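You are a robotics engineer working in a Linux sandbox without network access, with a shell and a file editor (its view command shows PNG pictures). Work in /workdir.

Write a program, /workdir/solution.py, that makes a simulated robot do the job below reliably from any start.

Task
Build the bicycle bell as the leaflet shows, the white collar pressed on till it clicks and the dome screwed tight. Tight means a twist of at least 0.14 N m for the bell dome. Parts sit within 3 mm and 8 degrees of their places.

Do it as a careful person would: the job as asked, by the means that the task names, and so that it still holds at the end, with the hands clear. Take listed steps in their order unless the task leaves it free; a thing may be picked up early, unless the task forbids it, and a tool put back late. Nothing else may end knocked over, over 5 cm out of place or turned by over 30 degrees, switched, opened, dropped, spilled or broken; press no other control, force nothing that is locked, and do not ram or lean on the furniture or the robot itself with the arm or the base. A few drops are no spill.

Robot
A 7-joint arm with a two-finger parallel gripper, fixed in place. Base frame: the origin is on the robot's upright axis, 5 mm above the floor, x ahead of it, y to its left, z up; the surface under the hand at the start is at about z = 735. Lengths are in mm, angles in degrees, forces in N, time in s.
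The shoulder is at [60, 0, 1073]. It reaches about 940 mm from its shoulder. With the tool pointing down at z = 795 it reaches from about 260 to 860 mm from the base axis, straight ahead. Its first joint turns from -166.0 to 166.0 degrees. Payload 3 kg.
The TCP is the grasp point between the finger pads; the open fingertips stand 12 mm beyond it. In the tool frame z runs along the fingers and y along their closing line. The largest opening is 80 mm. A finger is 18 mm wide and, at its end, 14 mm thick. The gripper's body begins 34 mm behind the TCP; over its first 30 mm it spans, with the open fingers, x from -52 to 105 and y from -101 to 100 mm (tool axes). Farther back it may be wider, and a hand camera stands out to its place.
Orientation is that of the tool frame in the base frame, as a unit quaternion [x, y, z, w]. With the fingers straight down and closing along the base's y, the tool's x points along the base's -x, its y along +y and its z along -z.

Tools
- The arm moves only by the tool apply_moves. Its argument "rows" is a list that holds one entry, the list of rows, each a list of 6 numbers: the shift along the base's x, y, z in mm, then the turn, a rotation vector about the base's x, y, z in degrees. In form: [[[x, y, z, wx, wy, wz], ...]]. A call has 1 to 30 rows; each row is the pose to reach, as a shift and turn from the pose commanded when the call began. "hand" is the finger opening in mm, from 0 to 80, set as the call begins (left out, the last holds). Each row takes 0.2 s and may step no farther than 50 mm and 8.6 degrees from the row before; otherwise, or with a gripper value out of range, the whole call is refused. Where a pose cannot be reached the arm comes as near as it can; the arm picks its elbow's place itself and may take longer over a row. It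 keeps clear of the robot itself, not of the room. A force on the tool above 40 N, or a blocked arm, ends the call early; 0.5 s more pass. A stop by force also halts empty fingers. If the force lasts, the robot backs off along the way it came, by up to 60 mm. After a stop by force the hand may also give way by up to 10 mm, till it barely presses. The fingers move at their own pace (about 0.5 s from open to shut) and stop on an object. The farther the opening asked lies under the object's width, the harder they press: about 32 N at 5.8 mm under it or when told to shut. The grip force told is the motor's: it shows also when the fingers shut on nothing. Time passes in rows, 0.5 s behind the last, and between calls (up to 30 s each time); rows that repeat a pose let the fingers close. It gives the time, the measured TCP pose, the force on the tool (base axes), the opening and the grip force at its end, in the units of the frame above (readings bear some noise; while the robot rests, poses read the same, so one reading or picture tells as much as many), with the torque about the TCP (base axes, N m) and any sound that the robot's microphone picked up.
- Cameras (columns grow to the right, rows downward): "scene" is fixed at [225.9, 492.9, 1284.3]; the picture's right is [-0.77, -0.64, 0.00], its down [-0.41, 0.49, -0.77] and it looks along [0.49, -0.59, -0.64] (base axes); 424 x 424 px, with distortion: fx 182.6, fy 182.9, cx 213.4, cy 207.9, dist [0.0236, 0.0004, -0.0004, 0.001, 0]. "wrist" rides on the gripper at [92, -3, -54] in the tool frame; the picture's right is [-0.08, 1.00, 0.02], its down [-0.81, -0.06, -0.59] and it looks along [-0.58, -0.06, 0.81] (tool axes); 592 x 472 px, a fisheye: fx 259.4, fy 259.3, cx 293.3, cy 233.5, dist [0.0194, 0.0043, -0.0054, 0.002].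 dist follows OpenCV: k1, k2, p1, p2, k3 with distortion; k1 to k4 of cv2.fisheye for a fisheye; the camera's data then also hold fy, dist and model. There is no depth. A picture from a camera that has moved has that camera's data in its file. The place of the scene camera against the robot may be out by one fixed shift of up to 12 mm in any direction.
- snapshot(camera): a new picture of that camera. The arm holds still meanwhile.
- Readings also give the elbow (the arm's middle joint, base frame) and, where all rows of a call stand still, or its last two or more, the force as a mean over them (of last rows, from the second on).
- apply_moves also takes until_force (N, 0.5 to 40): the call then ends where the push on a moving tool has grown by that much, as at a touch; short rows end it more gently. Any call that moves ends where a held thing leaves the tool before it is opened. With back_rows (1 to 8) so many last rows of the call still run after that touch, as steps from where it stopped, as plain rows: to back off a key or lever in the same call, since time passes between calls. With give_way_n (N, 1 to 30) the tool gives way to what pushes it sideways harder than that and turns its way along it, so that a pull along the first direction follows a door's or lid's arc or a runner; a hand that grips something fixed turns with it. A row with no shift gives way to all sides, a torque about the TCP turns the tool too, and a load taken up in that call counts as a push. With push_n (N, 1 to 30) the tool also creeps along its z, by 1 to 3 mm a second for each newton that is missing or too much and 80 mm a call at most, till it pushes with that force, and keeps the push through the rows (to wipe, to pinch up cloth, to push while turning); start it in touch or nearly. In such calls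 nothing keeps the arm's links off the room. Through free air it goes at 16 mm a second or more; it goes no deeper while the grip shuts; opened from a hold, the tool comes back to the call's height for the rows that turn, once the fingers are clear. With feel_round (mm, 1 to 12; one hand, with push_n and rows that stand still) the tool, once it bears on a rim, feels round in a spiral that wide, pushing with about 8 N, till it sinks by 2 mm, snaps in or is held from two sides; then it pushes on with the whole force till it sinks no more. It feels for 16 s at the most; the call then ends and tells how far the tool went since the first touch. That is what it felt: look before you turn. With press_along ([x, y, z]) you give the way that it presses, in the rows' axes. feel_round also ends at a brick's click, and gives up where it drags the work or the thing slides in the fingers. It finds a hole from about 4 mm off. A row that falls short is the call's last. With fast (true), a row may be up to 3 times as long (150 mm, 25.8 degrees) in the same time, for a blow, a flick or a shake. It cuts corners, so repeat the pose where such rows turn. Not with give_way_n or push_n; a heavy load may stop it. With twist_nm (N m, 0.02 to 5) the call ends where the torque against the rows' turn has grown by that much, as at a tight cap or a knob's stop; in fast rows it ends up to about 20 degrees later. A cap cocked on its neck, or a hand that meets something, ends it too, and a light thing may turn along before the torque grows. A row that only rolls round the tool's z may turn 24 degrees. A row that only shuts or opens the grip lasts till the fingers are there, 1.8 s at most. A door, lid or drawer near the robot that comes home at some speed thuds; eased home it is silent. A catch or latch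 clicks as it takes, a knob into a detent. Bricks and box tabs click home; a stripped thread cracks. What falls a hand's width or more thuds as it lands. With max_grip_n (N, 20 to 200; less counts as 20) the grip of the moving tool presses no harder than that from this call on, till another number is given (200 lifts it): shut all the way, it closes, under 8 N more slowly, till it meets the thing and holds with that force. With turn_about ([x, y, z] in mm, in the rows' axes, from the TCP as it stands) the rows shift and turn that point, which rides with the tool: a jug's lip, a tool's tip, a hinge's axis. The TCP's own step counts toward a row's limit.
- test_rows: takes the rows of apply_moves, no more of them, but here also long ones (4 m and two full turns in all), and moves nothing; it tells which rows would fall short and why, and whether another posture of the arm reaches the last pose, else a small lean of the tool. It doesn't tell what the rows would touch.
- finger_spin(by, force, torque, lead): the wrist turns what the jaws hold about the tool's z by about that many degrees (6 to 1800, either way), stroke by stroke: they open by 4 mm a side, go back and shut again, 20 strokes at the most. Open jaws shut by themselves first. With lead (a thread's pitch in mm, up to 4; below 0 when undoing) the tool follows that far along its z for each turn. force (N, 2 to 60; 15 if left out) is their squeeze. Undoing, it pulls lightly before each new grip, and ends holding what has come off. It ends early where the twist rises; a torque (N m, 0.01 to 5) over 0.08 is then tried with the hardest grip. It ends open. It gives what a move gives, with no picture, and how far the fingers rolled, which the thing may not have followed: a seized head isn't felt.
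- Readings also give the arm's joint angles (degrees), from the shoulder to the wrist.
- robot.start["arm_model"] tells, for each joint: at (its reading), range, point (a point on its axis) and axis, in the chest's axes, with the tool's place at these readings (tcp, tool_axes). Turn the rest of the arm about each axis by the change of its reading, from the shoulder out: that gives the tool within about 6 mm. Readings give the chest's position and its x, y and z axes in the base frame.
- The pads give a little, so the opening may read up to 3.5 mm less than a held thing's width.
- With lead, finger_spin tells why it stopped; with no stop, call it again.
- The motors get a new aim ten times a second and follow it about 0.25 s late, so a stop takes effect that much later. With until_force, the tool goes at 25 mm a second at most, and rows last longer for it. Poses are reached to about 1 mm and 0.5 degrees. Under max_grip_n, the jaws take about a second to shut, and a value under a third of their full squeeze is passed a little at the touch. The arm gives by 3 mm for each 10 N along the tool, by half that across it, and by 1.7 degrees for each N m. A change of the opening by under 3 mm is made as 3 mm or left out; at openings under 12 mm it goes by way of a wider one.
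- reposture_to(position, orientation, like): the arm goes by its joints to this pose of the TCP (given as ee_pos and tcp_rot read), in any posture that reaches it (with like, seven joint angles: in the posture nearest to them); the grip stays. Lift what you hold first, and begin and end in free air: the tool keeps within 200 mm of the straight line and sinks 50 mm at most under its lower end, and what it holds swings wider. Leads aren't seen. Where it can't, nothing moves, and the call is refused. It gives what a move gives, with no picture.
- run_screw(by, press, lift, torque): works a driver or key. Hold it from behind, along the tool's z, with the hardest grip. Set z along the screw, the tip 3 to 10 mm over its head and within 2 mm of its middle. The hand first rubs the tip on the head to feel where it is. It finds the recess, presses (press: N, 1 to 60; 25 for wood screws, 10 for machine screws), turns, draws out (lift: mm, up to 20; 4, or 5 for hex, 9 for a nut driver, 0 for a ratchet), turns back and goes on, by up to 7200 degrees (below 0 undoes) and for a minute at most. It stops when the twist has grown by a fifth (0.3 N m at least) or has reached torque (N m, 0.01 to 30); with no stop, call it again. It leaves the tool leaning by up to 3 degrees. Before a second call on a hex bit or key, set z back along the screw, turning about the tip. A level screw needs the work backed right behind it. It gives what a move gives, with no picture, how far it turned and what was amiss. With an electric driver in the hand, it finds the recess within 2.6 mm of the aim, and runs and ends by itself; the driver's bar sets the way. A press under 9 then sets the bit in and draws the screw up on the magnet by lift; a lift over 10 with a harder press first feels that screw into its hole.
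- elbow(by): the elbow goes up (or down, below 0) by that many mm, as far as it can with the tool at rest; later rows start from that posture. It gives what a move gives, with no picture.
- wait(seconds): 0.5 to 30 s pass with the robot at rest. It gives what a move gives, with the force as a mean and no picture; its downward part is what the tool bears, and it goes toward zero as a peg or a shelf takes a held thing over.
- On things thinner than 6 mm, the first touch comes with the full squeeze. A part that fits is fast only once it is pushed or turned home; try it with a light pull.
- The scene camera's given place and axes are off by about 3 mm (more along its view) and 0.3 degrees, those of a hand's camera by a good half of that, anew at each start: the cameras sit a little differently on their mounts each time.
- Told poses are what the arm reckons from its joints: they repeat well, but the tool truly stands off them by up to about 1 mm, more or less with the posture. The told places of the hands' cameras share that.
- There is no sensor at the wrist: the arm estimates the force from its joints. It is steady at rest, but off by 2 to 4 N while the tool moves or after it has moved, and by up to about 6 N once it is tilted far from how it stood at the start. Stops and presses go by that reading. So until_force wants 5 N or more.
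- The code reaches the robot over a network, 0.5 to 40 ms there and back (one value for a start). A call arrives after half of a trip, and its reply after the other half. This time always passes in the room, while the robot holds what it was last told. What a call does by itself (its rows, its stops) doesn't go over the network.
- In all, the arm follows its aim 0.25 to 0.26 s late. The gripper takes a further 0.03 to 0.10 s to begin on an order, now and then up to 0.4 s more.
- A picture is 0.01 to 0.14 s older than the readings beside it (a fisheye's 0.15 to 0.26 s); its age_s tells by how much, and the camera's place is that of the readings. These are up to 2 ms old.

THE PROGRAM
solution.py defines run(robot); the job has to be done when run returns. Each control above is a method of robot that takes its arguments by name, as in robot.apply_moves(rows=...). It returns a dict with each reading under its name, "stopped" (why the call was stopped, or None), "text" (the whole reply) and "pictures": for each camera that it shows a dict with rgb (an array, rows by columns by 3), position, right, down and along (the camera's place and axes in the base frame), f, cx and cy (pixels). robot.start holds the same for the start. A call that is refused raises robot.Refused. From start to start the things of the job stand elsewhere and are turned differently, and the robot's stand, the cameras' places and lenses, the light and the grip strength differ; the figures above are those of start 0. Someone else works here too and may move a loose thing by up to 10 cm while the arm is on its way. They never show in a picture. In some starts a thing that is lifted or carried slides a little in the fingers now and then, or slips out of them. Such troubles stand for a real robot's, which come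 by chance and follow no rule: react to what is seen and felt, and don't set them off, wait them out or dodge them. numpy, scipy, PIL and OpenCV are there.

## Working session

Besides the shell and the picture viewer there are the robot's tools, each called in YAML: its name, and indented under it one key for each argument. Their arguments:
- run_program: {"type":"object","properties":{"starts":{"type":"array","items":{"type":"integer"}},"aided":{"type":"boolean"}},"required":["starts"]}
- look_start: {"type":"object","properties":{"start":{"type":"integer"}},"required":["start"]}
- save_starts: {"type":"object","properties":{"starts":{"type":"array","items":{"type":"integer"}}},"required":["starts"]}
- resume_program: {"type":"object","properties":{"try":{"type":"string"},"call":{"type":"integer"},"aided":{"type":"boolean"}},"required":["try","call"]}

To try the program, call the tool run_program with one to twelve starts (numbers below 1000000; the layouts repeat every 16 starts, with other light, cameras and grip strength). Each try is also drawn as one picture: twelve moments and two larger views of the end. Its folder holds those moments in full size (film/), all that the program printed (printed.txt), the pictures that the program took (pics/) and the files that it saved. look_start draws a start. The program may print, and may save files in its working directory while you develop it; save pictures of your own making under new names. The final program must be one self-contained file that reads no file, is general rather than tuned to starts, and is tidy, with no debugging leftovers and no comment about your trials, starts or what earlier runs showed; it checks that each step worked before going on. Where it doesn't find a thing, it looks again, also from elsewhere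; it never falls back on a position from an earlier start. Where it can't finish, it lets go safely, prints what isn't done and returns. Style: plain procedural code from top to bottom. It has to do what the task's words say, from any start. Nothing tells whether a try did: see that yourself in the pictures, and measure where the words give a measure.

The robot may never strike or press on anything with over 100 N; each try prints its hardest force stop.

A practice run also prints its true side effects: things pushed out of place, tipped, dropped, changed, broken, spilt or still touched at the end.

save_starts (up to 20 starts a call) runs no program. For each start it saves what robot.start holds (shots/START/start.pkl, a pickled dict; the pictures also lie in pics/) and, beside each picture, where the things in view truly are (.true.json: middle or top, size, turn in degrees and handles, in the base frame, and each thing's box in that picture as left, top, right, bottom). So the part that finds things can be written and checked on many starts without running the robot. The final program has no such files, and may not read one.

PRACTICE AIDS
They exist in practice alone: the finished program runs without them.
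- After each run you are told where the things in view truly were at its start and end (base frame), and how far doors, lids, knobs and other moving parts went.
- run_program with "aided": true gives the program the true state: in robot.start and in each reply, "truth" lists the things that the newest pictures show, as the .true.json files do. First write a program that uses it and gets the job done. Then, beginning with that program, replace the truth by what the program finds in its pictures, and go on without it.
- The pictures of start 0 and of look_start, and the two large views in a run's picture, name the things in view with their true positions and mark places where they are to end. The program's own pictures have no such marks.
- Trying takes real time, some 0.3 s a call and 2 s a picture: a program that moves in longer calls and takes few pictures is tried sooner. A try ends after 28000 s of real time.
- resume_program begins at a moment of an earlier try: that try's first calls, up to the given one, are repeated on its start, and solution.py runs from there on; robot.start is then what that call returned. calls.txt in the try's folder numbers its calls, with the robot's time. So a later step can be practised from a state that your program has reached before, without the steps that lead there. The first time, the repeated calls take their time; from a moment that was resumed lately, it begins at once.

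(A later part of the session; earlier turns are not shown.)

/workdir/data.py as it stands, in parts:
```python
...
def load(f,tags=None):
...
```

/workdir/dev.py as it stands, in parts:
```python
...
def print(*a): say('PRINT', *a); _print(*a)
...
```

```bash
cd /workdir && cat src/45_plan.py src/50_survey.py src/55_locate.py
```

```text
# ---------------------------------------------------------------- choosing where the hand goes

def obstacles(job, but=None):
    parts = [(part.model, part.pose) for part in job.parts if part.pose is not None and part is not but]
    return [(STAND, job.stand), (KIT, job.board), (ROOM, job.board), (job.clutter, job.board), *parts]


def collides(model, pose, others):
    for other, place in others:
        relative = inverse(pose) @ place
        if (inside(model, apply(relative, other["edges"][:, 0])).any()
                or inside(other, apply(inverse(relative), model["corners"])).any()):
            return True
    return False


def is_clear(model, pose, shifts, others):
    return not any(collides(model, nudged(pose, by), others) for by in shifts)


def reachable(tool):
    flange = apply(tool, (0, 0, -207)) - SHOULDER
    across = flange - flange @ tool[:3, 2] * tool[:3, 2]
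    outward = tool[:3, 2] @ [*polar(1, bearing(flange)), 0.6]
    return (np.linalg.norm(flange - 88 * across / np.linalg.norm(across)) < 711 and outward < 0.55
            and -110 < wrist_turn(tool) < 200)


def viewpoints(job, point, stances):
    """Yields places of the hand that give close, unhindered views of the point, each from another side."""
    others, turns = obstacles(job), []
    for (ahead, height, lean), side in itertools.product(stances, (30, -30, 90, -90, 60, -60, 120, 150, 0)):
        tool = shift(*point) @ turn(z=bearing(point) + side) @ hand_pose((ahead, 0, height), 0, lean)
        eye = apply(tool, EYE)
        if (all(abs(side - other) > 45 for other in turns) and reachable(tool)
                and is_clear(hand_model(60, 0, 4), tool, np.outer((0, 30), UP), others)
                and not any(hidden(point + grid(5, 5, [4]), eye, *other).mean() > 0.3 for other in others[:2])):
            turns.append(side)
            yield tool


def lean_of(tool):
    """The lean about the closing line: above 0 with the camera's side low."""
    return np.degrees(np.arctan2(-tool[2, 0], -tool[2, 2]))


def ways_out(job, part):
    """The paths, the shortest first, on which the part gets out from under whatever overhangs it."""
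    paths, others = [], obstacles(job)[:2]
    roomy = part.pose @ np.diag([1.08, 1.08, 1, 1])
    for length, direction in [(0, 0), *itertools.product((12, 24, 36, 48), range(0, 360, 30))]:
        aside = job.board[:3, :2] @ polar(length, direction)
        path = [aside * share + 3 * UP for share in (0, 0.3, 0.7, 1)] + [aside + up * UP for up in (10, 20, 30, 40)]
        if not any(collides(part.model, nudged(roomy if by[2] > 3 else part.pose, by), others) for by in path):
            paths.append(path)
            if not length:
                break
    return paths or [[40 * UP]]


def fingertip(lean):
    """Leads from the middle of the fingertips' lowest rounding to the TCP."""
    return shift((CORNER - 8.9) * np.clip(lean / 30, -1, 1), 0, CORNER - TIP)


def grip_choices(job, part):
    """Yields every way to take the part, as (cost, tool pose, grip)."""
    floor = apply(part.pose, part.model["corners"])[:, 2].min()
    target = wrist_turn(job.stand @ hand_pose((0, 0, 0), part.heading))
    for rank, grip in enumerate(part.grips):
        x, z, axis, _, depth = grip
        point = apply(part.pose, (x, 0, z))
        tips = sorted({point[2] - depth, max(point[2] - depth, floor + 0.8)})
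        spins = [0] if part.period or axis == 2 else range(0, 180, 10)
        for spin, side, lean in itertools.product(spins, (1, -1), LEANS):
            closing = side * (part.pose @ turn(z=spin))[:3, axis]
            if abs(closing[2]) > 0.35:
                continue
            hand = turn(z=bearing(closing) - 90) @ turn(x=np.degrees(closing[2]))
            upright = lean_of(inverse(part.pose) @ hand @ turn(y=180 - lean))
            tilt_left = 120 if axis == 2 else abs(upright - np.clip(upright, min(LEANS), max(LEANS)))
            cost = 3 * tilt_left + abs(lean) + 100 * abs(closing[2]) + 20 * rank
            for (shallow, tip), aside in itertools.product(enumerate(tips), (0, -3, 3)):
                tool = shift(*point[:2], tip + CORNER) @ hand @ shift(x=aside) @ turn(y=180 - lean) @ fingertip(lean)
                yield cost + 5 * shallow + 10 * abs(aside) + 0.03 * abs(wrist_turn(tool) - target), tool, grip


def plan_pick(job, part):
    """The best grip that the hand has reach and room for: (tool pose, grip, opening, shift before lifting) or None."""
    others, paths = obstacles(job, part), ways_out(job, part)
    choices = [(cost + extra, tool, grip, spread, margin) for cost, tool, grip in grip_choices(job, part)
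               if reachable(tool) for extra, spread, margin in ((0, SPREAD, 3), (6, SPREAD, 1), (30, 4, 0.5))]
    for _, tool, grip, spread, margin in sorted(choices, key=lambda choice: choice[0]):
        width = grip[3]
        if is_clear(hand_model(width, spread, margin), tool, APPROACH, others):
            for path in paths:
                if is_clear(hand_model(width, 0, 0.5), tool, path, others):
                    return tool, grip, width + spread, path[-1][:2]
    return None


def plan_drag(job, part):
    """A pose in which the shut fingertips bear on the part, and a shift that slides it into the open."""
    others, centre = obstacles(job, part), middle(part, part.pose)
    points = np.vstack([apply(pose, model["edges"][:, 0]) for model, pose in others])
    raised = points[points[:, 2] > job.board[2, 3] + 3, :2]
    points = apply(part.pose, part.model["edges"][:, 0])
    radius = np.ptp(part.model["corners"][:, 1]) / 2
    top = points[np.hypot(*(points - centre)[:, :2].T) < radius + 1, 2].max()

    def merit(by):
        end = centre + by
        off_board = max((np.abs(apply(inverse(job.board), end)[:2]) - (215, 105)).max(), 0)
        return min(np.hypot(*(raised - end[:2]).T).min(), 35) - 0.3 * np.hypot(*end[:2]) - off_board

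    shifts = [job.stand[:3, :2] @ polar(length, way) for length in (25, 45, 70) for way in range(0, 360, 15)]
    for by in sorted(shifts, key=merit, reverse=True):
        path = np.outer(np.linspace(0, 1, 10), by)
        if is_clear(part.model, nudged(part.pose, 1.5 * UP), path[1:], others):
            for lean, heading, share in itertools.product(LEANS, range(0, 360, 20), (0, 0.7)):
                touch = [*(centre + share * radius * by / np.linalg.norm(by))[:2], top + CORNER]
                tool = hand_pose(touch, bearing(centre) + heading, lean) @ fingertip(lean)
                if reachable(tool) and is_clear(hand_model(0, 0, 1), tool, [*path, *APPROACH], others):
                    return tool, by
    raise GiveUp(f"the {part.name} lies where the hand can't get at it")


def plan_place(job, part):
    """The tool pose that seats the held part and how far above it the fingers must let go."""
    tools = [part.seat @ turn(z=spin) @ inverse(job.hold) for spin in range(0, 360, part.period or 5)]
    others = obstacles(job, part)
    for tool in sorted(tools, key=lambda tool: abs(wrap(heading_of(tool) - part.heading))):
        tool = job.stand @ tool
        if reachable(tool) and tilt_of(tool) > 150:
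            for short in np.arange(0, part.entry - 2.2, 0.5):
                if not collides(hand_model(job.width, 5, 0.5), nudged(tool, short * UP), others):
                    return tool, short
    raise Mishap("it has to be put down and taken another way")


def plan_set_down(job, part):
    """A tool pose that puts the held part on a free spot of the board, as nearly upright as the hand allows.

    A round part that is upside down needs an almost level hand, which can't come quite down to the board.
    """
    others, upright = obstacles(job, part), lean_of(inverse(job.hold))
    wanted = 0 if abs(job.hold[1, 2]) > 0.7 else np.clip(upright, min(LEANS), max(LEANS))
    ways = [(lean, 0.8) for lean in np.linspace(wanted, 0, 8)]
    if wanted and not part.period and upright < -130:
        ways = [(max(upright + 64, -90), gap) for gap in range(1, 45, 3)] + ways
    for (lean, gap), x, heading in itertools.product(ways, (90, -95, 0), (90, 180, 0, 150, 30, 135, 45, 270)):
        tool = job.board @ hand_pose((x, -97, 50), heading, lean)
        fingers = apply(tool, hand_model(job.width, 0, 0)["corners"])
        lowest = np.vstack([apply(tool @ job.hold, part.model["corners"]), fingers])[:, 2].min()
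        tool = nudged(tool, (job.board[2, 3] + gap - lowest) * UP)
        if (reachable(tool) and is_clear(hand_model(job.width, SPREAD, 1), tool, APPROACH, others)
                and is_clear(part.model, tool @ job.hold, APPROACH, others)):
            return tool
    raise GiveUp(f"there is no room to put the {part.name} down")


# ---------------------------------------------------------------- finding the work

def over_board(job, x=0, y=-40, height=210, heading=90):
    return job.board @ hand_pose((x, y, height), heading)


def look_from(job, tool, opening=80):
    travel(job, tool, hand=opening)
    return look(job)


def look_at_stand(job, heading=90):
    return look_from(job, job.stand @ turn(z=heading) @ hand_pose((20, 0, POST_TOP + 40), 0), 60)


def find_stand(job, view):
    """Finds the stand in a wide view: near its last pose, or else anywhere on the board."""
    for yaws, shifts in (((-3, 0, 3), grid(15, 1.2, (-8, 0, 8))), (range(-42, 43, 6), grid(120, 2))):
        rough = search([view], STAND, [job.stand @ turn(z=yaw) for yaw in yaws], shifts)[1]
        score, pose = refine([view], STAND, rough, (3, 3, 6, 0, 0, 3))
        if score > 0.3:
            return pose
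    raise GiveUp("the stand with the bell's base wasn't found")


def find_clutter(job, view):
    """Large things beside the board, as columns of points: whatever hasn't the table's colour."""
    xs, ys = np.arange(-540, 541, 10), np.arange(-300, 121, 10)
    spots = box(xs, ys, [-BOARD_THICKNESS]).reshape(len(xs), -1, 3)
    pixels = project(view, apply(job.board, spots))
    colour = tint(view, pixels)
    beyond = (np.abs(spots[..., :2]) - (230, 120)).max(-1) * framed(view, pixels)
    table = np.median(colour[(beyond > 20) & (beyond < 70)], axis=0)
    odd = (np.linalg.norm((colour - table) * (0.4, 1, 1), axis=-1) > 0.55) & (beyond > 20)
    odd = cv2.morphologyEx(odd.astype(np.uint8), cv2.MORPH_OPEN, np.ones((7, 7))) > 0
    columns = spots[::2, ::2][odd[::2, ::2]][:, None] + np.outer(range(0, 101, 20), UP)
    return {"edges": columns.reshape(-1, 1, 3), "planes": []}


def survey(job):
    """Finds the board, looking round if need be, the stand on it and, roughly, the parts."""
    for around in (None, 0, 40, -40, 80, -80, 120, -120):
        if around is not None:
            move(job, hand_pose([*polar(500, around / 2), TABLE + 340], around / 2), hand=80)
            move(job, hand_pose([*polar(500, around), TABLE + 340], around))
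        score, job.board = find_board(look(job), TABLE + BOARD_THICKNESS)
        if score > 0.3:
            view = look_from(job, over_board(job))
            score, job.board = find_board(view, job.board[2, 3])
        if score > 0.4:
            break
    else:
        raise GiveUp("the board with the parts wasn't found")
    job.stand = job.board @ shift(y=10)
    job.stand = find_stand(job, view)
    views = calibrate(job)
    view["pose"] = view["told"] @ job.mount
    job.board[2, 3] = job.stand[2, 3]
    job.board = search([view], KIT, [job.board], grid(10, 1))[1]
    job.board = refine([view, *views], KIT, job.board, (2, 2, 0, 0, 0, 1), [(STAND, job.stand)])[1]
    bare = apply(job.board, box(range(-120, 120, 8), range(-110, -50, 8), [0]))
    job.blue = view["blue"] = np.median(sample(view["rgb"], project(view, bare[None]))[0], axis=0)
    job.first_view = view
    job.clutter = find_clutter(job, look_from(job, over_board(job, y=-170, height=300)))
    for part in job.parts:
        if part.holder is None:
            part.pose = next(iter(sightings(job, view, part)), None)
        else:
            part.pose = job.board @ shift(*part.holder)


def calibrate(job):
    """Views the stand and the fingers from several sides; solves for the stand's pose and the camera's true seat."""
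    views, sights = [], []
    for heading in (90, 10, 160, 230):
        view = look_at_stand(job, heading)
        views.append(view)
        rough = search([view], STAND, [job.stand], grid(10, 0.7, (-6, -3, 0, 3, 6)))[1]
        pose = refine([view], STAND, rough, (2, 2, 3, 0, 0, 2))[1]
        job.stand[2, 3] = pose[2, 3]
        sights.append((view, STAND, None, pose))
        for side in (0, 180):
            pad = job.tool @ turn(z=side) @ shift(y=job.reading["grip_width"] / 2)
            rough = search([view], PAD, [pad], grid(8, 0.5))[1]
            sights.append((view, PAD, pad, refine([view], PAD, rough, (2, 2, 2, 0, 0, 0))[1]))

    def settle(change):
        job.mount = shift(*change[:3]) @ turn(*change[3:6])
        for view in views:
            view["pose"] = view["told"] @ job.mount
        job.stand = nudged(pose, change[6:9], change[9] * UP)
        return [job.stand if fixed is None else fixed for _, _, fixed, _ in sights]

    def residuals(change):
        return np.concatenate([0.3 * change[:3], 3 * change[3:6]] + [
            misfit(sight[0], placed, pair) for sight, placed, pair in zip(sights, settle(change), pairs)])

    change, places = np.zeros(10), [sight[3] for sight in sights]
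    for reach in (2, 2, 1.5):
        pairs = [snap_edges(view, model, placed, reach) for (view, model, *_), placed in zip(sights, places)]
        change = least_squares(residuals, change, loss="soft_l1", f_scale=0.3).x
        places = settle(change)
    if np.mean([match(view, STAND, job.stand) for view in views]) < 0.3:
        raise GiveUp("the views of the stand don't agree")
    return views


def track_stand(job, view, screens):
    """Follows the stand, which is loose; False if it isn't near where it was."""
    screens = [*screens, *[(part.model, part.pose) for part in job.parts if part.done]]
    rough = search([view], STAND, [job.stand @ turn(z=yaw) for yaw in (-3, 0, 3)], grid(5, 0.7), screens)[1]
    score, pose = refine([view], STAND, rough, (1, 1, 0, 0, 0, 2), screens, reaches=(2, 1.5))
    if score > 0.27:
        move_stand(job, pose)
    return score > 0.27


def move_stand(job, pose):
    for part in job.parts:
        if part.done:
            part.pose = pose @ inverse(job.stand) @ part.pose
    job.stand = pose


def view_of_stand(job, screens=()):
    """A close view of the stand, which is looked for anew if it has been moved."""
    for heading in (90, 130, 50):
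        view = look_at_stand(job, heading)
        if track_stand(job, view, [(model, job.stand @ seat) for model, seat in screens]):
            return view
        pose = find_stand(job, look_from(job, over_board(job)))
        move_stand(job, nudged(pose, (job.stand[2, 3] - pose[2, 3]) * UP))
    raise GiveUp("the stand can't be made out")


def lying(part, rest, yaw, spot):
    """The part's pose with its middle over the spot, resting at the spot's height."""
    pose = turn(z=yaw) @ rest
    corners = apply(pose, part.model["corners"])
    return nudged(pose, spot - [*(corners.min(0) + corners.max(0))[:2] / 2, corners[:, 2].min()])


def middle(part, pose):
    return apply(pose, part.model["flesh"]).mean(0)


def supports(job, eye, point):
    """Where the line of sight through the point passes over faces that a part can lie on, the highest first."""
    faces = [(job.stand @ shift(z=FLOOR), (24, 24), 5), (job.stand @ shift(z=PLATE_TOP), (59, 42), 6),
             (job.board @ shift(*BLOCK), (20, 17), 30), (job.board, (230, 120), 25),
             (job.board @ shift(z=-BOARD_THICKNESS), (900, 900), 0)]
    for face, half, doubt in faces:
        spot = eye + (point - eye) * (eye[2] - face[2, 3] - 5) / (eye[2] - point[2]) - 5 * UP
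        beyond = (np.abs(apply(inverse(face), spot)[:2]) - half).max()
        if beyond < doubt:
            yield spot
        if beyond < -doubt:
            return


def has_room(job, part, pose):
    flesh = apply(pose, part.model["flesh"])
    return all(inside(model, apply(inverse(place), flesh)).mean() < 0.15 for model, place in obstacles(job, part))


def identify(job, views, part, point, reach):
    """The best resting pose within reach of the line of sight through the point, as (score, pose)."""
    eye, screens = views[0]["pose"][:3, 3], [(STAND, job.stand)]
    shifts = grid(reach, 1.6 * np.linalg.norm(point - eye) / views[0]["focal"][0])
    cases = [(spot, rest, shifts, -0.05 * (abs(rest[2, 2]) < 0.999))
             for spot in supports(job, eye, point) for rest in part.rests]
    if part.holder is not None:
        cases += [(peg, part.rests[0], grid(1.5, 0.75), 0.1) for peg in apply(job.board, PEGS)
                  if np.linalg.norm(peg - point) < reach + 12]
    fits = [(0.0, shift(*point))]
    for spot, rest, shifts, bonus in cases:
        period = part.period if abs(rest[2, 2]) > 0.999 else 360
        poses = [lying(part, rest, yaw, spot) for yaw in range(0, period or 1, 8 if part.period else 20)]
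        rough = search(views, part.model, poses, shifts, detail=40)[1]
        score, pose = refine(views, part.model, rough, (2, 2, 0, 0, 0, 8 * bool(period)), screens)
        if has_room(job, part, pose):
            fits.append((score + bonus * (score > 0.35), pose))
    return max(fits, key=lambda fit: fit[0])


def measure(job, views, part, point):
    """The part's pose near the point in close views, resting or leaning on something, as (score, pose)."""
    score, pose = identify(job, views, part, point, 5 + np.ptp(part.model["corners"][:, 0]) / 6)
    if len(views) != 2 and score < 0.52:
        screens = obstacles(job)[:2]
        for free in (refine(views, part.model, pose, (3, 3, 3, 15, 15, 8), screens, (5, 4, 3, 2)),
                     search_freely(views, part.model, point, screens)):
            if free[0] - 0.06 > score and has_room(job, part, nudged(free[1], 2 * UP)):
                score, pose = free[0] - 0.06, free[1]
    if part.model is RING or part.model is COLLAR:
        rival = SimpleNamespace(**{**vars(part), "model": COLLAR if part.model is RING else RING})
        if identify(job, views, rival, middle(part, pose), 4)[0] > score + 0.02:
            score = 0
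        if tilt_of(pose) > 90:
            pose = pose @ shift(z=part.model["corners"][:, 2].max()) @ turn(x=180)
    return score, pose


def novelty(view, earlier, ground):
    """How much the ground has changed between two views from the same place, from 0 to 1."""
    if np.linalg.norm(difference(view["pose"], earlier["pose"])) > 10:
        return 0.0
    now, then = (cv2.blur(tint(one, project(one, ground)), (3, 3)) for one in (view, earlier))
    now -= np.median(now - then, axis=(0, 1))
    near = np.ones((3, 3))
    return np.clip(np.maximum(now - cv2.dilate(then, near), cv2.erode(then, near) - now).max(-1) / 0.1 - 0.7, 0, 1)


def sightings(job, view, part):
    """The poses at which the part may show in a wide view, the likeliest first."""
    cell, eye = 1.5, view["pose"][:3, 3]
    xs, ys = np.arange(-420, 420, cell), np.arange(-300, 150, cell)
    ground = apply(job.board, box(xs, ys, [12]).reshape(len(xs), -1, 3))
    share = likeness(view, ground, part.model)
    size = np.ptp(part.model["corners"], axis=0)
    blur = min(size[:2]) / 4 / cell
    fresh = cv2.GaussianBlur(share * novelty(view, job.first_view, ground), (0, 0), blur)
    for line in (np.ones((1, 61)), np.ones((61, 1))):
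        share -= cv2.morphologyEx(share, cv2.MORPH_OPEN, line)
    blobs = cv2.GaussianBlur(share, (0, 0), blur) - cv2.GaussianBlur(share, (0, 0), 3 * blur) + 2 * fresh
    for x, y, _ in job.clutter["edges"][::6, 0]:
        blobs[np.ix_(np.abs(xs - x) < 45, np.abs(ys - y) < 30)] = 0
    peaks = (blobs == cv2.dilate(blobs, np.ones((13, 13)))) & (blobs > max(0.05, 0.2 * blobs.max()))
    order = np.argsort(-blobs[peaks])
    fits = []
    for point, bonus in zip(ground[peaks][order], np.minimum(fresh[peaks][order], 0.3)):
        known = any(hidden([point + 0.2 * (point - eye)], eye, *other)[0] for other in obstacles(job, part)[4:])
        if not known and len(fits) < (14 if size.max() < 15 else 5):
            score, pose = identify(job, [view], part, point, 2 + size.max() / 2.5)
            fits.append((score + bonus, pose))
    fits.sort(key=lambda fit: np.linalg.norm(fit[1][:3, 3] - job.board[:3, 3]) / 1500 - fit[0])
    return [pose for score, pose in fits if score > 0.28]


def guesses(job, part):
    """Points where the part may be: where it was last seen, then what looks from ever other places turn up."""
    if part.pose is not None:
        yield middle(part, part.pose)
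    for count, place in enumerate([(), (-30, 40, 190, 0), (30, 40, 190, 180), (0, -90, 130), (200, -40), (-180, -40),
                                   (0, -170, 240)]):
        if reachable(over_board(job, *place)):
            for pose in sightings(job, look_from(job, over_board(job, *place)), part)[:3]:
                yield middle(part, pose)
        if count == 1:
            yield from apply(job.stand, box((-12, 12), (-12, 12), [FLOOR + 7]))


def inspect(job, part, point):
    """Looks at the point from two sides, and from a third unless the part plainly is on its holder."""
    places = list(itertools.islice(viewpoints(job, point, STEEP_LOOKS), 2))
    views = [look_from(job, place, 60) for place in places]
    if len(views) == 2:
        score, pose = measure(job, views, part, point)
        if score > 0.48 and tilt_of(pose) < 1 and 7 < pose[2, 3] - job.board[2, 3] < 12:
            return score, pose
    views += [look_from(job, place, 60) for place in itertools.islice(viewpoints(job, point, SLANT_LOOKS), 1)]
    return measure(job, views, part, point) if views else (0, None)


def locate(job, part):
    for _ in range(2):
        tried = []
        for point in guesses(job, part):
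            if all(np.linalg.norm(point - other) > 5 for other in tried):
                score, pose = inspect(job, part, point)
                part.pose = pose if score > 0.38 else None
                if part.pose is not None:
                    return
                tried.append(point)
    raise GiveUp(f"the {part.name} wasn't found")
```

```bash
cd /workdir && cat dev.py build.sh ed.py; ls runs | tail -12; ls runs/022_start2 | head; wc -l runs/022_start*/log.txt
```

```text
# ======== development logging
import pickle, time, traceback
np.set_printoptions(suppress=True, precision=2, linewidth=170)
LOG = []; OUT = {'log': LOG}; TAG = ['survey']; JOB = []; LINES = []; DROPS = {}; DROP_P = 0
def P4(p): return np.r_[p[:3, 3], bearing(p[:, 0]), tilt_of(p)].round(1).tolist()
def say(*a):
    LINES.append('%6.1f ' % (JOB[0].reading['clock'] if JOB else 0) + ' '.join(map(str, a)))
def truth(p):
    key = 'ring' if 'ring' in p.name else p.name
    return [(B4(shift(*t['centre']))[:3], round(wrap(t['yaw'] - bearing(JOB[0].board[:, 0]))), t['tilt']) for t in LOG[-1]['truth'] or [] if key in t['name']] or ''
class Spy:
    def __init__(s, r): s.r = r
    def __getattr__(s, k): return getattr(s.r, k)
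    def snapshot(s, **k):
        r = s.r.snapshot(**k); j = JOB[0]
        LOG.append(dict(j.reading, tag=TAG[-1], pictures=r['pictures'], truth=r.get('truth'), hold=j.hold, stand=j.stand, poses=[p.pose for p in j.parts], done=[p.done for p in j.parts]))
        return r
    def apply_moves(s, **k):
        if TAG[-1] in DROPS and JOB[0].hold is not None:
            d = np.linalg.norm(np.array(k['rows'][0])[:, :3], axis=1)
            if d[-1] > DROPS[TAG[-1]]:
                s.r.apply_moves(rows=[(np.array(k['rows'][0]) * DROPS.pop(TAG[-1]) / d[-1]).tolist()])
                r = dict(s.r.apply_moves(rows=[[[0] * 6] * 3], hand=min(80, JOB[0].width + 20))); r['stopped'] = 'TEST left the tool'
                say('TESTDROP', TAG[-1], B4(shift(*r['ee_pos']))[:3]); return r
            DROPS[TAG[-1]] -= d[-1]
        r = s.r.apply_moves(**k)
        if r.get('heard') and 'thud' not in r['heard']: say('HEARD', r['heard'], TAG[-1], r['force'])
        if r['stopped']: say('STOPPED', r['stopped'][:70], TAG[-1], 'at', B4(shift(*r['ee_pos']))[:3])
        if np.linalg.norm(r['force']) > 12 and 'press' not in TAG[-1]: say('FORCE', r['force'], TAG[-1], B4(shift(*r['ee_pos']))[:3])
        OUT.setdefault('moves', []).append((r['clock'], TAG[-1], k['rows'][0][-1], r['ee_pos'], r['force'], r['wrist_torque'], r['grip_width']))
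        return r
def wrapf(name, after=None, tag=False):
    f = globals()[name]
    @functools.wraps(f)
    def g(*a, **k):
        if tag: TAG.append(name + (' ' + a[1].name if len(a) > 1 and hasattr(a[1], 'name') else ''))
        try: r = f(*a, **k)
        finally:
            if tag: TAG.pop()
        if after: after(r, *a)
        return r
    globals()[name] = g
_note = note
def note(job, r):
    JOB[:] = [job]; return _note(job, r)
LAST = {}
wrapf('refine', lambda r, *a: LAST.update(refine=r[0]))
wrapf('search', lambda r, *a: (LAST.update(search2=LAST.get('search'), search=r[0]), TAG[-1].startswith('go_over') and say(' pregrasp %.2f' % r[0], difference(a[2][0], r[1])[:3])))
B4 = lambda p: P4(inverse(JOB[0].board) @ p)
HL = lambda t: '%s head %.0f lean %.0f' % (B4(t)[:3], wrap(heading_of(inverse(JOB[0].board) @ t)), lean_of(t))
for n in ('calibrate', 'pick', 'place', 'set_down', 'press', 'tighten', 'go_over', 'drag'): wrapf(n, tag=True)
wrapf('square', lambda r, j, p, t: say('squared', p.name), True)
wrapf('inspect', lambda r, j, p, pt: say('inspect', p.name, '%.2f' % r[0], r[1] is not None and B4(r[1]), '#%d' % len(LOG), truth(p)), True)
wrapf('sightings', lambda r, j, v, p: say(' sightings', p.name, [np.round(B4(x)[:3]).astype(int).tolist() for x in r[:3]]))
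wrapf('locate', None, True)
wrapf('plan_pick', lambda r, j, p: say(' plan_pick', r and HL(r[0]), r and r[1:3], r[3] if r and r[3].any() else ''))
wrapf('plan_drag', lambda r, j, p: say(' plan_drag', HL(r[0]), r[1] @ j.board[:3, :3]))
wrapf('plan_set_down', lambda r, j, p: say(' plan_set_down', HL(r), B4(r @ j.hold)))
wrapf('plan_place', lambda r, j, p: LAST.update(place=(HL(r[0]), float(r[1]))))
wrapf('take_hold', lambda r, j, p, *a: 'tighten' in TAG[-1] or say(' grip', j.reading['grip_width'], P4(j.hold)))
wrapf('lower', lambda r, j, l: r and say(' lower left %.1f' % r, j.reading['force'], TAG[-1]))
wrapf('check_hold', lambda r, j, p, v: say(' hold %.2f %.2f' % (LAST['search2'], LAST['search']), P4(j.hold), LAST['place']))
wrapf('track_stand', lambda r, j, *a: say(' stand %.2f' % LAST['refine'], B4(j.stand)))
wrapf('seat_error', lambda r, j, p: say('seat', p.name, '%.2f' % LAST['refine'], r, '#%d' % len(LOG), truth(p)), True)
_print = print
def print(*a): say('PRINT', *a); _print(*a)
_run = run
def run(robot):
    rng = np.random.default_rng(int(robot.start['pictures']['wrist']['rgb'].sum()))
    for p, far in zip(list_parts(), (160, 108, 170, 190, 110, 108, 190)):
        if rng.random() < DROP_P: DROPS['place ' + p.name] = rng.uniform(40, 85 + far - 10)
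    try: _run(Spy(robot))
    except Exception: _print(traceback.format_exc()[-900:])
    finally:
        j = JOB[0]; OUT.update(mount=j.mount, stand=j.stand, board=j.board, blue=j.blue, clutter=j.clutter)
        open('log.txt', 'w').write('\n'.join(LINES) + '\n'); pickle.dump(OUT, open('log.pkl', 'wb'))
#!/bin/sh
cd /workdir
cat src/[0-8]*.py > solution.py
[ "$1" = final ] || cat dev.py >> solution.py
python3 -c "import solution"
import re
def sub(f,a,b):
    f=__import__('glob').glob('/workdir/src/%s*'%f)[0] if f[0].isdigit() else f
    s=open(f).read(); assert s.count(a)==1,(f,a,s.count(a)); open(f,'w').write(s.replace(a,b))
def func(name,new):
    for f in __import__('glob').glob('/workdir/src/*.py'):
        s=open(f).read(); m=re.search(r'^def %s\(.*?(?=^\n\n|\Z)'%name,s,re.S|re.M)
        if m:
            open(f,'w').write(s[:m.start()]+(new.strip('\n')+'\n'+s[m.end():] if new else s[m.end()+2:])); return
    assert 0,name
020_start13
020_start3
020_start4
020_start5
020_start6
020_start8
020_start9
021_start0
022_start2
022_start3
022_start6
022_start7
calls.txt
film
film.png
log.pkl
log.txt
pics
printed.txt
solution.py
   81 runs/022_start2/log.txt
   93 runs/022_start3/log.txt
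  116 runs/022_start6/log.txt
   75 runs/022_start7/log.txt
  365 total
```

```bash
cd /workdir && cat runs/022_start2/log.txt | cut -c1-220; echo ======; cat runs/022_start3/log.txt | cut -c1-220
```

```text
  37.6  sightings lever [[-180, -48, 8], [-180, -48, 8], [385, -57, -12]]
  37.6  sightings dome [[177, -3, 0]]
  54.9 inspect lever 0.57 [-179.8, -48.1, 8.3, 145.2, 0.0] #9 [([-174.4, -53.9, 13.2], 84, 0)]
  54.9  plan_pick [-176.5, -50.4, 22.3] head 145 lean 0 ((-4, 4.2, 1, 9, 2.2), 18) 
  66.1  pregrasp 0.59 [0. 0. 0.]
  79.8  grip 8.2 [-4.2, -0.0, 14.1, -179.7, 179.7]
  88.0  stand 0.52 [0.5, 10.3, 0.0, -0.3, 0.0]
  88.0  hold 0.24 0.30 [-4.2, -0.0, 14.1, -179.7, 179.7] ('[-14.4, 0.6, 76.5] head 61 lean -0', 2.0)
 102.8  stand 0.48 [0.5, 10.5, 0.0, -0.3, 0.0]
 102.8 seat lever 0.51 [-1.98 -5.97] #12 [([-17.8, -1.8, 67.2], -6, 0)]
 114.8 squared lever
 119.4  stand 0.53 [0.6, 10.3, 0.0, -0.4, 0.0]
 119.4 seat lever 0.52 [-1.28 -2.9 ] #13 [([-16.8, -2.0, 67.2], -1, 0)]
 138.5 inspect gear 1.02 [-104.6, 50.1, 9.1, 82.1, 0.0] #15 [([-104.6, 49.5, 11.2], 163, 0)]
 138.5  plan_pick [-104.6, 50.1, 23.0] head 112 lean 7 ((0, 4.6, 1, 19.5, 2.8), 28.5) 
 145.4  pregrasp 0.84 [0. 0. 0.]
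 155.1  grip 17.4 [1.9, 0.0, 13.7, -150.2, 173.0]
 161.5  stand 0.52 [0.5, 10.6, 0.0, -0.2, 0.0]
 161.5  hold 0.76 0.76 [1.9, 0.0, 13.7, -150.2, 173.0] ('[0.7, 24.5, 76.2] head 89 lean 7', 3.0)
 174.6  stand 0.51 [0.4, 10.5, 0.0, -0.2, 0.0]
 174.6 seat gear 0.65 [-0.21  0.  ] #18 [([0.9, 23.8, 64.2], 141, 0)]
 186.8 inspect striker arm 0.77 [-167.4, 50.2, 9.1, -163.1, 0.0] #20 [([-167.1, 50.1, 16.2], -162, 0)]
 186.8  plan_pick [-167.4, 50.2, 26.1] head 107 lean 22 ((0, 9, 0, 43, 4.5), 52) 
 193.3  pregrasp 0.68 [0. 0. 0.]
 200.3  grip 42.1 [6.6, -0.0, 15.8, 90.1, 158.2]
 206.9  stand 0.53 [0.4, 10.2, 0.0, -0.3, 0.0]
 206.9  hold 0.63 0.63 [6.6, -0.0, 15.8, 90.1, 158.2] ('[0.5, 10.8, 79.5] head 90 lean 22', 0.0)
 234.1  lower left 1.0 [-2.4, 0.3, 4.0] place striker arm
 239.9  stand 0.59 [0.5, 10.7, 0.0, -0.2, 0.0]
 239.9 seat striker arm 0.53 [-1.08  0.15] #23 [([0.9, 9.7, 69.2], -180, 0)]
 253.6 inspect left ring 0.76 [163.8, -54.4, 10.1, 82.1, 0.0] #25 [([108.0, -55.6, 11.2], -10, 0), ([163.6, -55.2, 11.2], 178, 0)]
 253.6  plan_pick [163.8, -54.4, 20.1] head -148 lean 0 ((0, 2, 1, 13, 4), 22) 
 265.5  pregrasp 0.67 [0. 0. 0.]
 272.4  grip 11.8 [-0.2, -0.0, 10.0, -50.1, 179.7]
 279.0  stand 0.59 [0.4, 10.1, 0.0, -0.1, 0.0]
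 279.0  hold 0.54 0.54 [-0.2, -0.0, 10.0, -50.1, 179.7] ('[-15.2, 10.7, 82.4] head 180 lean 0', 0.0)
 300.4  stand 0.54 [0.5, 10.8, 0.0, -0.0, 0.0]
 300.4 seat left ring 0.62 [-1.54  0.  ] #28 [([108.0, -55.6, 11.2], -10, 0), ([-16.2, 10.0, 73.2], 146, 1)]
 302.8  stand 0.52 [0.3, 10.5, 0.0, -0.1, 0.0]
 302.8 seat striker arm 0.52 [-1.03  0.25] #29 [([0.9, 9.7, 69.2], -180, 1)]
 316.5 inspect right ring 0.76 [107.6, -54.4, 10.1, 82.1, 0.0] #31 [([108.0, -55.6, 11.2], -10, 0), ([-16.2, 10.0, 73.2], 146, 1)]
 316.5  plan_pick [107.6, -54.4, 20.1] head 172 lean 0 ((0, 2, 1, 13, 4), 22) 
 326.2  pregrasp 0.63 [0. 0. 0.]
 335.4  grip 11.7 [0.1, 0.0, 9.8, -90.2, 179.6]
 341.8  stand 0.55 [0.6, 10.4, 0.0, -0.2, 0.0]
 341.8  hold 0.46 0.46 [0.1, 0.0, 9.8, -90.2, 179.6] ('[16.3, 10.4, 82.2] head 180 lean 0', 0.0)
 359.5  stand 0.50 [0.4, 10.4, 0.0, -0.2, 0.0]
 359.5 seat right ring 0.49 [2.83 0.  ] #34 [([16.1, 9.6, 73.2], -2, 0), ([-15.2, 9.9, 73.2], 146, 0)]
 359.5 PRINT right ring: it doesn't sit in its place
 362.0  stand 0.54 [0.2, 10.5, 0.0, -0.2, 0.0]
 362.0 seat right ring 0.48 [-0.72  0.  ] #35 [([16.1, 9.6, 73.2], -2, 0), ([-15.2, 9.9, 73.2], 146, 0)]
 375.2 inspect collar 1.03 [100.6, 50.6, 10.1, 82.1, 0.0] #37 [([100.3, 49.5, 13.2], 90, 0)]
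 375.2  plan_pick [100.6, 50.6, 22.7] head 172 lean 0 ((0, 3.5, 1, 12, 2.9), 21) 
 384.9  pregrasp 0.87 [0. 0. 0.]
 395.0  grip 10.9 [-0.3, -0.0, 12.7, -89.8, 179.9]
 401.4  stand 0.62 [0.6, 10.4, 0.0, -0.1, 0.0]
 401.4  hold 0.44 0.44 [-0.3, -0.0, 12.7, -89.8, 179.9] ('[0.6, 10.5, 85.1] head 180 lean 0', 0.0)
 422.1  lower left 1.3 [-2.5, 0.5, 2.6] place collar
 430.4  stand 0.52 [0.4, 10.4, 0.0, -0.1, 0.0]
 430.4 seat collar 0.74 [1.17 0.  ] #40 [([0.9, 9.7, 76.2], 83, 0)]
 432.9  stand 0.52 [0.5, 10.3, 0.0, -0.1, 0.0]
 457.7 HEARD snap press collar [-9.0, -4.2, 19.9]
 466.4  stand 0.52 [0.4, 10.4, 0.0, 0.0, 0.0]
 466.4 seat striker arm 0.23 (inf, inf) #42 [([0.9, 9.7, 69.2], -180, 0)]
 466.4 PRINT striker arm: it isn't straight
 469.3  stand 0.51 [0.2, 10.7, 0.0, -0.1, 0.0]
 469.3 seat striker arm 0.23 (inf, inf) #43 [([0.9, 9.7, 69.2], -180, 0)]
 469.3 PRINT striker arm: it isn't straight
 472.2  stand 0.52 [0.4, 10.8, 0.0, -0.1, 0.0]
 472.2 seat striker arm 0.27 [-1.21  0.55] #44 [([0.9, 9.7, 69.2], -180, 0)]
 475.1  stand 0.54 [0.5, 10.8, 0.0, 0.0, 0.0]
 475.1 seat lever 0.45 [-1.43 -2.47] #45 [([-16.7, -1.0, 67.2], -1, 0)]
 498.4 inspect dome 0.62 [178.0, -1.9, 0.0, 82.1, 0.0] #48 [([177.9, -2.7, 10.2], -126, 0)]
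 498.4  plan_pick [178.0, -1.9, 13.2] head 22 lean 0 ((0, 5, 1, 58, 3.8), 67) 
 511.0  pregrasp 0.75 [-0.5  0.   0. ]
 522.2  grip 57.0 [-0.1, 0.0, 12.9, 120.4, 179.5]
 530.4  stand 0.54 [0.8, 11.2, 0.0, -0.1, 0.0]
 530.4  hold 0.68 0.68 [-0.1, 0.0, 12.9, 120.4, 179.5] ('[0.5, 10.8, 83.3] head 105 lean -1', 0.0)
 546.5  stand 0.49 [1.1, 11.0, 0.0, -0.1, 0.0]
 546.5 seat dome 0.80 [-1.57  0.  ] #51 [([0.9, 9.7, 80.2], -43, 0)]
 548.9  stand 0.48 [0.1, 11.2, 0.0, -0.0, 0.0]
======
  38.3  sightings lever [[-154, -52, 8], [-154, -52, 8]]
  38.3  sightings dome [[188, -4, 0], [-196, 86, 0]]
  56.5 inspect lever 0.64 [-154.0, -51.1, 8.3, 17.4, 0.0] #9 [([-162.6, -52.0, 14.6], -45, 0)]
  56.5  plan_pick [-157.8, -52.3, 22.3] head 17 lean 0 ((-4, 4.2, 1, 9, 2.2), 18) 
  69.4  pregrasp 0.60 [0.5 0.  0. ]
  82.0  grip 8.2 [-4.1, 0.0, 14.7, -180.0, 179.8]
  88.8  stand 0.52 [-0.6, 10.5, 0.0, -0.2, 0.0]
  88.8  hold 0.40 0.48 [-3.9, 0.0, 15.0, -180.0, 177.9] ('[-15.3, 0.8, 77.0] head 61 lean 0', 1.5)
 104.5  stand 0.52 [-0.5, 10.0, 0.0, -0.4, 0.0]
 104.5 seat lever 0.49 [-1.32  0.15] #12 [([-18.5, -0.9, 68.6], -2, 0)]
 126.0 inspect gear 0.98 [-105.4, 50.7, 9.1, 83.1, 0.0] #14 [([-105.9, 51.0, 12.6], -2, 0)]
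 126.0  plan_pick [-105.4, 50.7, 23.0] head 103 lean 7 ((0, 4.6, 1, 19.5, 2.8), 28.5) 
 134.6  pregrasp 0.85 [-0.5  0.   0. ]
 141.8  grip 17.2 [1.7, 0.0, 14.0, -159.4, 172.6]
 148.2  stand 0.58 [-0.3, 10.1, 0.0, -0.4, 0.0]
 148.2  hold 0.74 0.74 [1.7, 0.0, 14.0, -159.4, 172.6] ('[-0.5, 23.9, 76.5] head 90 lean 7', 2.5)
 162.4 STOPPED stopped in row 1: the force on the tool passed its limit at 55 N (the  place gear at [-0.6, 24.2, 79.2]
 163.3 PRINT gear: stopped in row 1: the force on the tool passed its limit at 55 N (the readings are from after the stop); the commanded pose is now the measured one
 167.2  stand 0.57 [-0.2, 10.2, 0.0, -0.4, 0.0]
 167.2 seat gear 0.68 [-0.32  0.  ] #17 [([-0.3, 24.1, 65.6], -16, 0)]
 179.4 inspect striker arm 0.70 [-168.5, 50.5, 9.1, -118.1, 0.0] #19 [([-168.4, 50.4, 17.6], -121, 0)]
 179.4  plan_pick [-168.5, 50.5, 25.8] head 152 lean 14 ((0, 9, 0, 43, 4.5), 47) 
 187.6  pregrasp 0.62 [0.5 0.5 0. ]
 199.3  grip 42.2 [4.3, -0.0, 16.6, 90.4, 165.9]
 206.7  stand 0.45 [-0.2, 10.4, 0.0, -0.4, 0.0]
 206.7  hold 0.65 0.65 [4.3, -0.0, 16.6, 90.4, 165.9] ('[-0.2, 10.4, 79.5] head 90 lean 14', 0.0)
 234.9  lower left 0.6 [-1.3, -0.6, 5.8] place striker arm
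 240.0  stand 0.56 [-0.4, 10.0, 0.0, -0.4, 0.0]
 240.0 seat striker arm 0.56 [ 0.11 -2.74] #22 [([-1.0, 10.1, 70.6], 177, 0)]
 253.8 inspect left ring 0.76 [162.6, -55.0, 10.1, 83.1, 0.0] #24 [([106.1, -54.2, 12.6], 174, 0), ([162.4, -54.9, 12.6], -177, 0)]
 253.8  plan_pick [162.6, -55.0, 20.1] head 153 lean 0 ((0, 2, 1, 13, 4), 22) 
 262.8  pregrasp 0.72 [0.5 0.5 0. ]
 272.6  grip 12.2 [-0.0, 0.0, 9.6, -110.0, 179.8]
 279.2  stand 0.59 [-0.4, 10.5, 0.0, -0.2, 0.0]
 279.2  hold 0.29 0.29 [-0.0, 0.0, 9.6, -110.0, 179.8] ('[-16.4, 10.1, 82.0] head 180 lean -0', 0.0)
 300.0  stand 0.50 [-0.4, 10.5, 0.0, -0.4, 0.0]
 300.0 seat left ring 0.51 [-1.47  0.  ] #27 [([106.1, -54.2, 12.6], 174, 0), ([-18.1, 10.2, 73.6], -151, 3)]
 302.5  stand 0.46 [0.1, 8.2, 0.0, -0.0, 0.0]
 302.5 seat striker arm 0.49 [ 2.15 -0.23] #28 [([-1.0, 10.1, 70.6], 177, 3)]
 316.4 inspect right ring 0.72 [107.0, -54.3, 10.1, 83.1, 0.0] #30 [([106.1, -54.2, 12.6], 174, 0), ([-18.1, 10.2, 73.6], -151, 3)]
 316.4  plan_pick [107.0, -54.3, 20.1] head 173 lean 0 ((0, 2, 1, 13, 4), 22) 
 325.9  pregrasp 0.58 [0.5 0.5 0. ]
 338.5  grip 11.6 [-0.3, 0.0, 10.2, -90.0, 179.6]
 344.9  stand 0.53 [-0.4, 10.4, 0.0, -0.1, 0.0]
 344.9  hold 0.13 0.13 [-0.3, 0.0, 10.2, -90.0, 179.6] ('[16.4, 8.2, 82.6] head 180 lean -0', 0.0)
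 362.8  stand 0.54 [-0.3, 10.3, 0.0, -0.1, 0.0]
 362.8 seat right ring 0.52 [-0.05  0.  ] #33 [([15.1, 10.2, 74.6], -175, 0), ([-17.1, 10.0, 74.6], -150, 0)]
 376.1 inspect collar 0.99 [99.9, 50.4, 10.1, 83.1, 0.0] #35 [([99.5, 50.4, 13.6], 90, 0)]
 376.1  plan_pick [99.9, 50.4, 22.7] head 173 lean 0 ((0, 3.5, 1, 12, 2.9), 21) 
 385.8  pregrasp 0.81 [0. 0. 0.]
 403.7  grip 11.2 [-0.8, 0.0, 12.3, -90.3, 179.8]
 409.9  stand 0.53 [-0.4, 10.1, 0.0, -0.0, 0.0]
 409.9  hold 0.35 0.35 [-0.8, 0.0, 12.3, -90.3, 179.8] ('[0.5, 10.3, 84.7] head 180 lean -0', 2.0)
 422.6  lower left 10.6 [-1.0, -1.9, 1.6] place collar
 437.0  lower left 11.4 [0.2, -1.3, 2.8] place collar
 453.7  lower left 10.4 [-0.4, 3.8, 2.7] place collar
 468.1  lower left 10.4 [3.7, 0.7, 3.2] place collar
 477.2  lower left 10.7 [-3.7, -3.3, 2.3] place collar
 491.8  lower left 12.1 [-1.3, 0.5, 3.8] place collar
 505.5  lower left 12.1 [-1.2, -0.7, 0.9] place collar
 515.9  lower left 10.7 [2.2, 0.3, 2.7] place collar
 534.8  lower left 12.0 [-0.6, -1.0, 4.6] place collar
 544.6  lower left 12.2 [-2.0, -0.8, 3.5] place collar
 553.7  lower left 11.2 [-3.2, -0.4, 4.0] place collar
 562.2  lower left 12.2 [-0.1, -1.9, 2.2] place collar
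 574.7  lower left 11.7 [-0.5, -1.2, 2.5] place collar
 575.7 PRINT collar: it didn't go onto its pin
 575.7  plan_set_down [90.0, -97.0, 13.2] head 90 lean -0 [90.0, -96.2, 0.8, 0.3, 0.2]
 598.4  stand 0.54 [-0.5, 10.7, 0.0, -0.1, 0.0]
 598.4 seat collar 0.03 (inf, inf) #38 [([89.0, -95.4, 3.6], 9, 0)]
 620.1 inspect collar 0.92 [89.9, -95.9, 0.0, 83.1, 0.0] #41 [([89.0, -95.4, 3.6], 9, 0)]
 620.1  plan_pick [89.9, -95.9, 12.6] head 173 lean 0 ((0, 3.5, 1, 12, 2.9), 21) 
 628.0  pregrasp 0.88 [0. 0. 0.]
 635.5  grip 10.9 [-0.5, -0.0, 13.0, -89.6, 179.9]
 641.9  stand 0.53 [-0.4, 10.3, 0.0, -0.1, 0.0]
 641.9  hold 0.42 0.42 [-0.5, -0.0, 13.0, -89.6, 179.9] ('[-0.1, 10.7, 85.4] head -180 lean -0', 1.5)
 670.7  stand 0.48 [-0.4, 10.3, 0.0, -0.1, 0.0]
 670.7 seat collar 0.78 [1.86 0.  ] #44 [([-1.0, 10.1, 77.6], 12, 0)]
 673.1  stand 0.51 [-0.5, 10.3, 0.0, -0.2, 0.0]
 701.2 HEARD snap press collar [-5.2, -6.0, 23.9]
 709.9  stand 0.49 [-0.8, 10.5, 0.0, -0.3, 0.0]
 709.9 seat striker arm 0.41 [-1.02 -2.4 ] #46 [([-0.9, 11.1, 70.6], 178, 0)]
 712.8  stand 0.54 [-0.5, 10.5, 0.0, -0.3, 0.0]
 712.8 seat lever 0.50 [-1.75 -2.35] #47 [([-19.5, -0.8, 68.6], -2, 0)]
 734.0 inspect dome 0.74 [188.4, -3.2, 0.0, 83.1, 0.0] #50 [([187.7, -3.6, 11.6], -125, 0)]
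 734.0  plan_pick [188.4, -3.2, 13.2] head 163 lean 0 ((0, 5, 1, 58, 3.8), 67) [9.6 7.2]
 747.5  pregrasp 0.69 [-0.5  0.5  0. ]
 756.2  grip 57.1 [0.1, 0.0, 13.1, -99.8, 179.9]
 764.5  stand 0.53 [-0.5, 10.5, 0.0, -0.5, 0.0]
 764.5  hold 0.22 0.64 [0.1, 0.0, 16.7, -99.8, 179.9] ('[-0.5, 10.6, 83.5] head 105 lean 0', 0.0)
 778.3  stand 0.47 [-0.7, 10.6, 0.0, -0.4, 0.0]
 778.3 seat dome 0.81 [-1.21  0.  ] #53 [([-0.9, 11.1, 81.6], 177, 0)]
 780.8  stand 0.46 [-0.7, 10.8, 0.0, -0.3, 0.0]
```

```bash
cd /workdir && cat > mv.py <<'E'
import pickle,sys,numpy as np
np.set_printoptions(suppress=True,precision=1,linewidth=200)
o=pickle.load(open(sys.argv[1]+'/log.pkl','rb'))
B=np.linalg.inv(o['board'])
for c,t,row,p,f,tq,g in o['moves']:
    if float(sys.argv[2])<=c<=float(sys.argv[3]): print(round(c,1),t,np.array(row),(B@[*p,1])[:3],f,tq,g)
E
python3 mv.py runs/022_start3 147 166; grep -n "16[0-3]\.[0-9]" runs/022_start3/calls.txt | head -8 | cut -c1-200; cat eng.py data.py; sed -n 1,200p cam.py | grep -n "^def"
```

```text
150.5 place gear [ -0.   -0.5 -31.5  -0.1  -0.1   0.3] [ 0.2 24.1 85.7] [0.3, -0.6, 0.7] [0.1, 0.05, -0.37] 17.2
151.8 place gear [-0.1  0.3 -0.1 -0.1 -0.1  0.2] [ 0.1 23.9 85.7] [0.2, 0.0, -0.1] [0.04, -0.02, -0.06] 17.2
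153.2 place gear [ 0.1  0.3 -0.1  0.1  0.2 -0.1] [ 0.1 23.9 85.6] [0.2, 0.1, -0.1] [0.05, -0.02, -0.06] 17.2
154.5 place gear [ 0.1  0.3 -0.   0.1  0.2 -0.1] [-1.  24.4 85.8] [-1.5, -2.0, 0.8] [0.22, -0.04, -0.21] 17.2
155.8 place gear [-0.2 -0.6 -0.2 -0.1 -0.2 -0.2] [-0.6 24.  85.5] [-0.5, -0.1, -0.9] [0.21, -0.02, -0.05] 17.2
156.8 place gear [ 0.   0.  -1.1  0.   0.   0. ] [-0.6 23.9 84.2] [-0.1, -0.4, 1.2] [0.13, 0.08, -0.09] 17.2
157.7 place gear [ 0.   0.  -1.1  0.   0.   0. ] [-0.7 23.9 83.3] [1.3, -0.5, 0.8] [0.18, 0.13, -0.09] 17.2
158.7 place gear [ 0.   0.  -1.1  0.   0.   0. ] [-0.4 23.7 82.3] [0.1, -0.3, -0.5] [0.17, -0.12, -0.2] 17.2
159.6 place gear [ 0.   0.  -1.1  0.   0.   0. ] [-0.5 24.1 81.6] [0.7, 0.3, 0.4] [0.09, -0.04, -0.18] 17.2
160.5 place gear [ 0.   0.  -1.1  0.   0.   0. ] [-0.5 24.5 81.2] [1.7, 1.5, 1.9] [0.02, 0.08, -0.17] 17.2
161.5 place gear [ 0.   0.  -1.1  0.   0.   0. ] [-0.3 24.6 79.5] [2.2, 0.8, 2.3] [0.15, -0.12, -0.1] 17.2
162.4 place gear [ 0.   0.  -0.5  0.   0.   0. ] [-0.3 24.6 78.7] [-0.3, -0.2, 2.4] [0.11, 0.05, -0.1] 17.2
163.3 place gear [0. 0. 0. 0. 0. 0.] [-0.6 24.2 79.2] [-0.2, -0.5, 0.4] [0.16, -0.1, -0.13] 24.4
164.7 seat_error gear [ 0.   0.  37.9  0.   0.   0. ] [ -1.1  24.1 117.4] [0.9, -2.0, -0.1] [0.3, 0.14, -0.12] 24.4
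165.6 seat_error gear [ 6.1 -0.2  9.2 -0.9  7.3 -0.1] [  0.1  30.6 126.1] [0.1, 0.5, -0.3] [0.05, 0.07, -0.13] 60.4
99:99 160.5 s apply_moves
100:100 161.5 s apply_moves
101:101 162.4 s apply_moves
102:102 163.3 s apply_moves
import glob, pickle, json, time
for _f in sorted(glob.glob('/workdir/src/[0-8]*.py')): exec(compile(open(_f).read(), _f, 'exec'))
np.set_printoptions(suppress=True, precision=2, linewidth=170)
from cam import tile, save
def show(view, items, centre=None, half=40, size=300, screens=(), text='', gamma=.75):
    centre = items[0][1][:3,3] if centre is None else np.array(centre,float)
    u, v = np.round(project(view, centre)); s = size / 2 / half
    M = np.array([[1 / s, 0, u - half - .5 + .5 / s], [0, 1 / s, v - half - .5 + .5 / s]])
    im = cv2.warpAffine((255*(view['rgb']/255)**gamma).astype(np.uint8), M, (size, size), flags=cv2.INTER_CUBIC | cv2.WARP_INVERSE_MAP)
    for (m, p), col in zip(items, itertools.cycle([(0,255,0),(255,0,255),(255,255,0),(0,255,255)])):
        for q in (project(view, apply(p, seen_edges(view, m, p, screens)[:, 0])) - [u - half - .5, v - half - .5]) * s - .5:
            cv2.circle(im, tuple(np.round(q).astype(int)), 0 if s<2 else 1, col, -1)
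    cv2.putText(im, text, (3, 14), 0, .45, (255, 255, 0), 1)
    return im
def P4(p): return np.r_[p[:3,3], bearing(p[:,0])].round(2)
from eng import *
def VW(l,mount):
    v=make_view(l['pictures']['wrist']); v['pose']=v['told']@mount
    v['tool']=np.eye(4); v['tool'][:3,:3]=Rotation.from_quat(l['tcp_rot']).as_matrix(); v['tool'][:3,3]=l['ee_pos']; v['width']=l['grip_width']
    v['pads']=[v['tool']@turn(z=s)@shift(y=v['width']/2) for s in (0,180)]; v['truth']=l.get('truth'); v['tag']=l['tag']
    return v
def load(f,tags=None):
    o=pickle.load(open(f,'rb')); V={}
    for l in o['log']:
        if tags is None or l['tag'] in tags: V.setdefault(l['tag'],[]).append(VW(l,o['mount']))
    ov=VW([l for l in o['log'] if l['tag']=='survey'][-1],o['mount'])
    o['blue']=np.median(sample(ov['rgb'],project(ov,apply(o['stand']@shift(y=-10),box(range(-120,120,8),range(-110,-50,8),[0])))[None])[0],0)
    for vs in V.values():
        for v in vs: v['blue']=o['blue']
    o['V']=V; o['board']=o['stand']@shift(y=-10); o['T']={t['name']:t for l in o['log'] for t in (l['truth'] or [])}; o['n']=int(f.split('start')[1].split('/')[0]); return o
FILES=sorted(glob.glob('runs/01[67]_start*/log.pkl'),key=lambda f:int(f.split('start')[1].split('/')[0]))
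def top(v,board,h=0,xs=(-260,260),ys=(-150,150),res=1.):
    X,Y=np.meshgrid(np.arange(*xs,res),np.arange(ys[1],ys[0],-res))
    return np.clip(sample(v['rgb'],project(v,apply(board,np.dstack([X,Y,0*X+h]))),cv2.INTER_CUBIC),0,255).astype(np.uint8)
2:def axes(c): return np.array([c['right'], c['down'], c['along']], float)
3:def project(c, P):
16:def ray(c, uv):
23:def tri(cs, uvs):
29:def plane(c, o, ex, ey, w, h, res):
34:def crop(c, P, half, scale, grid=0):
41:def tile(ims, cols):
45:def save(im, name='my/a.png'):
```

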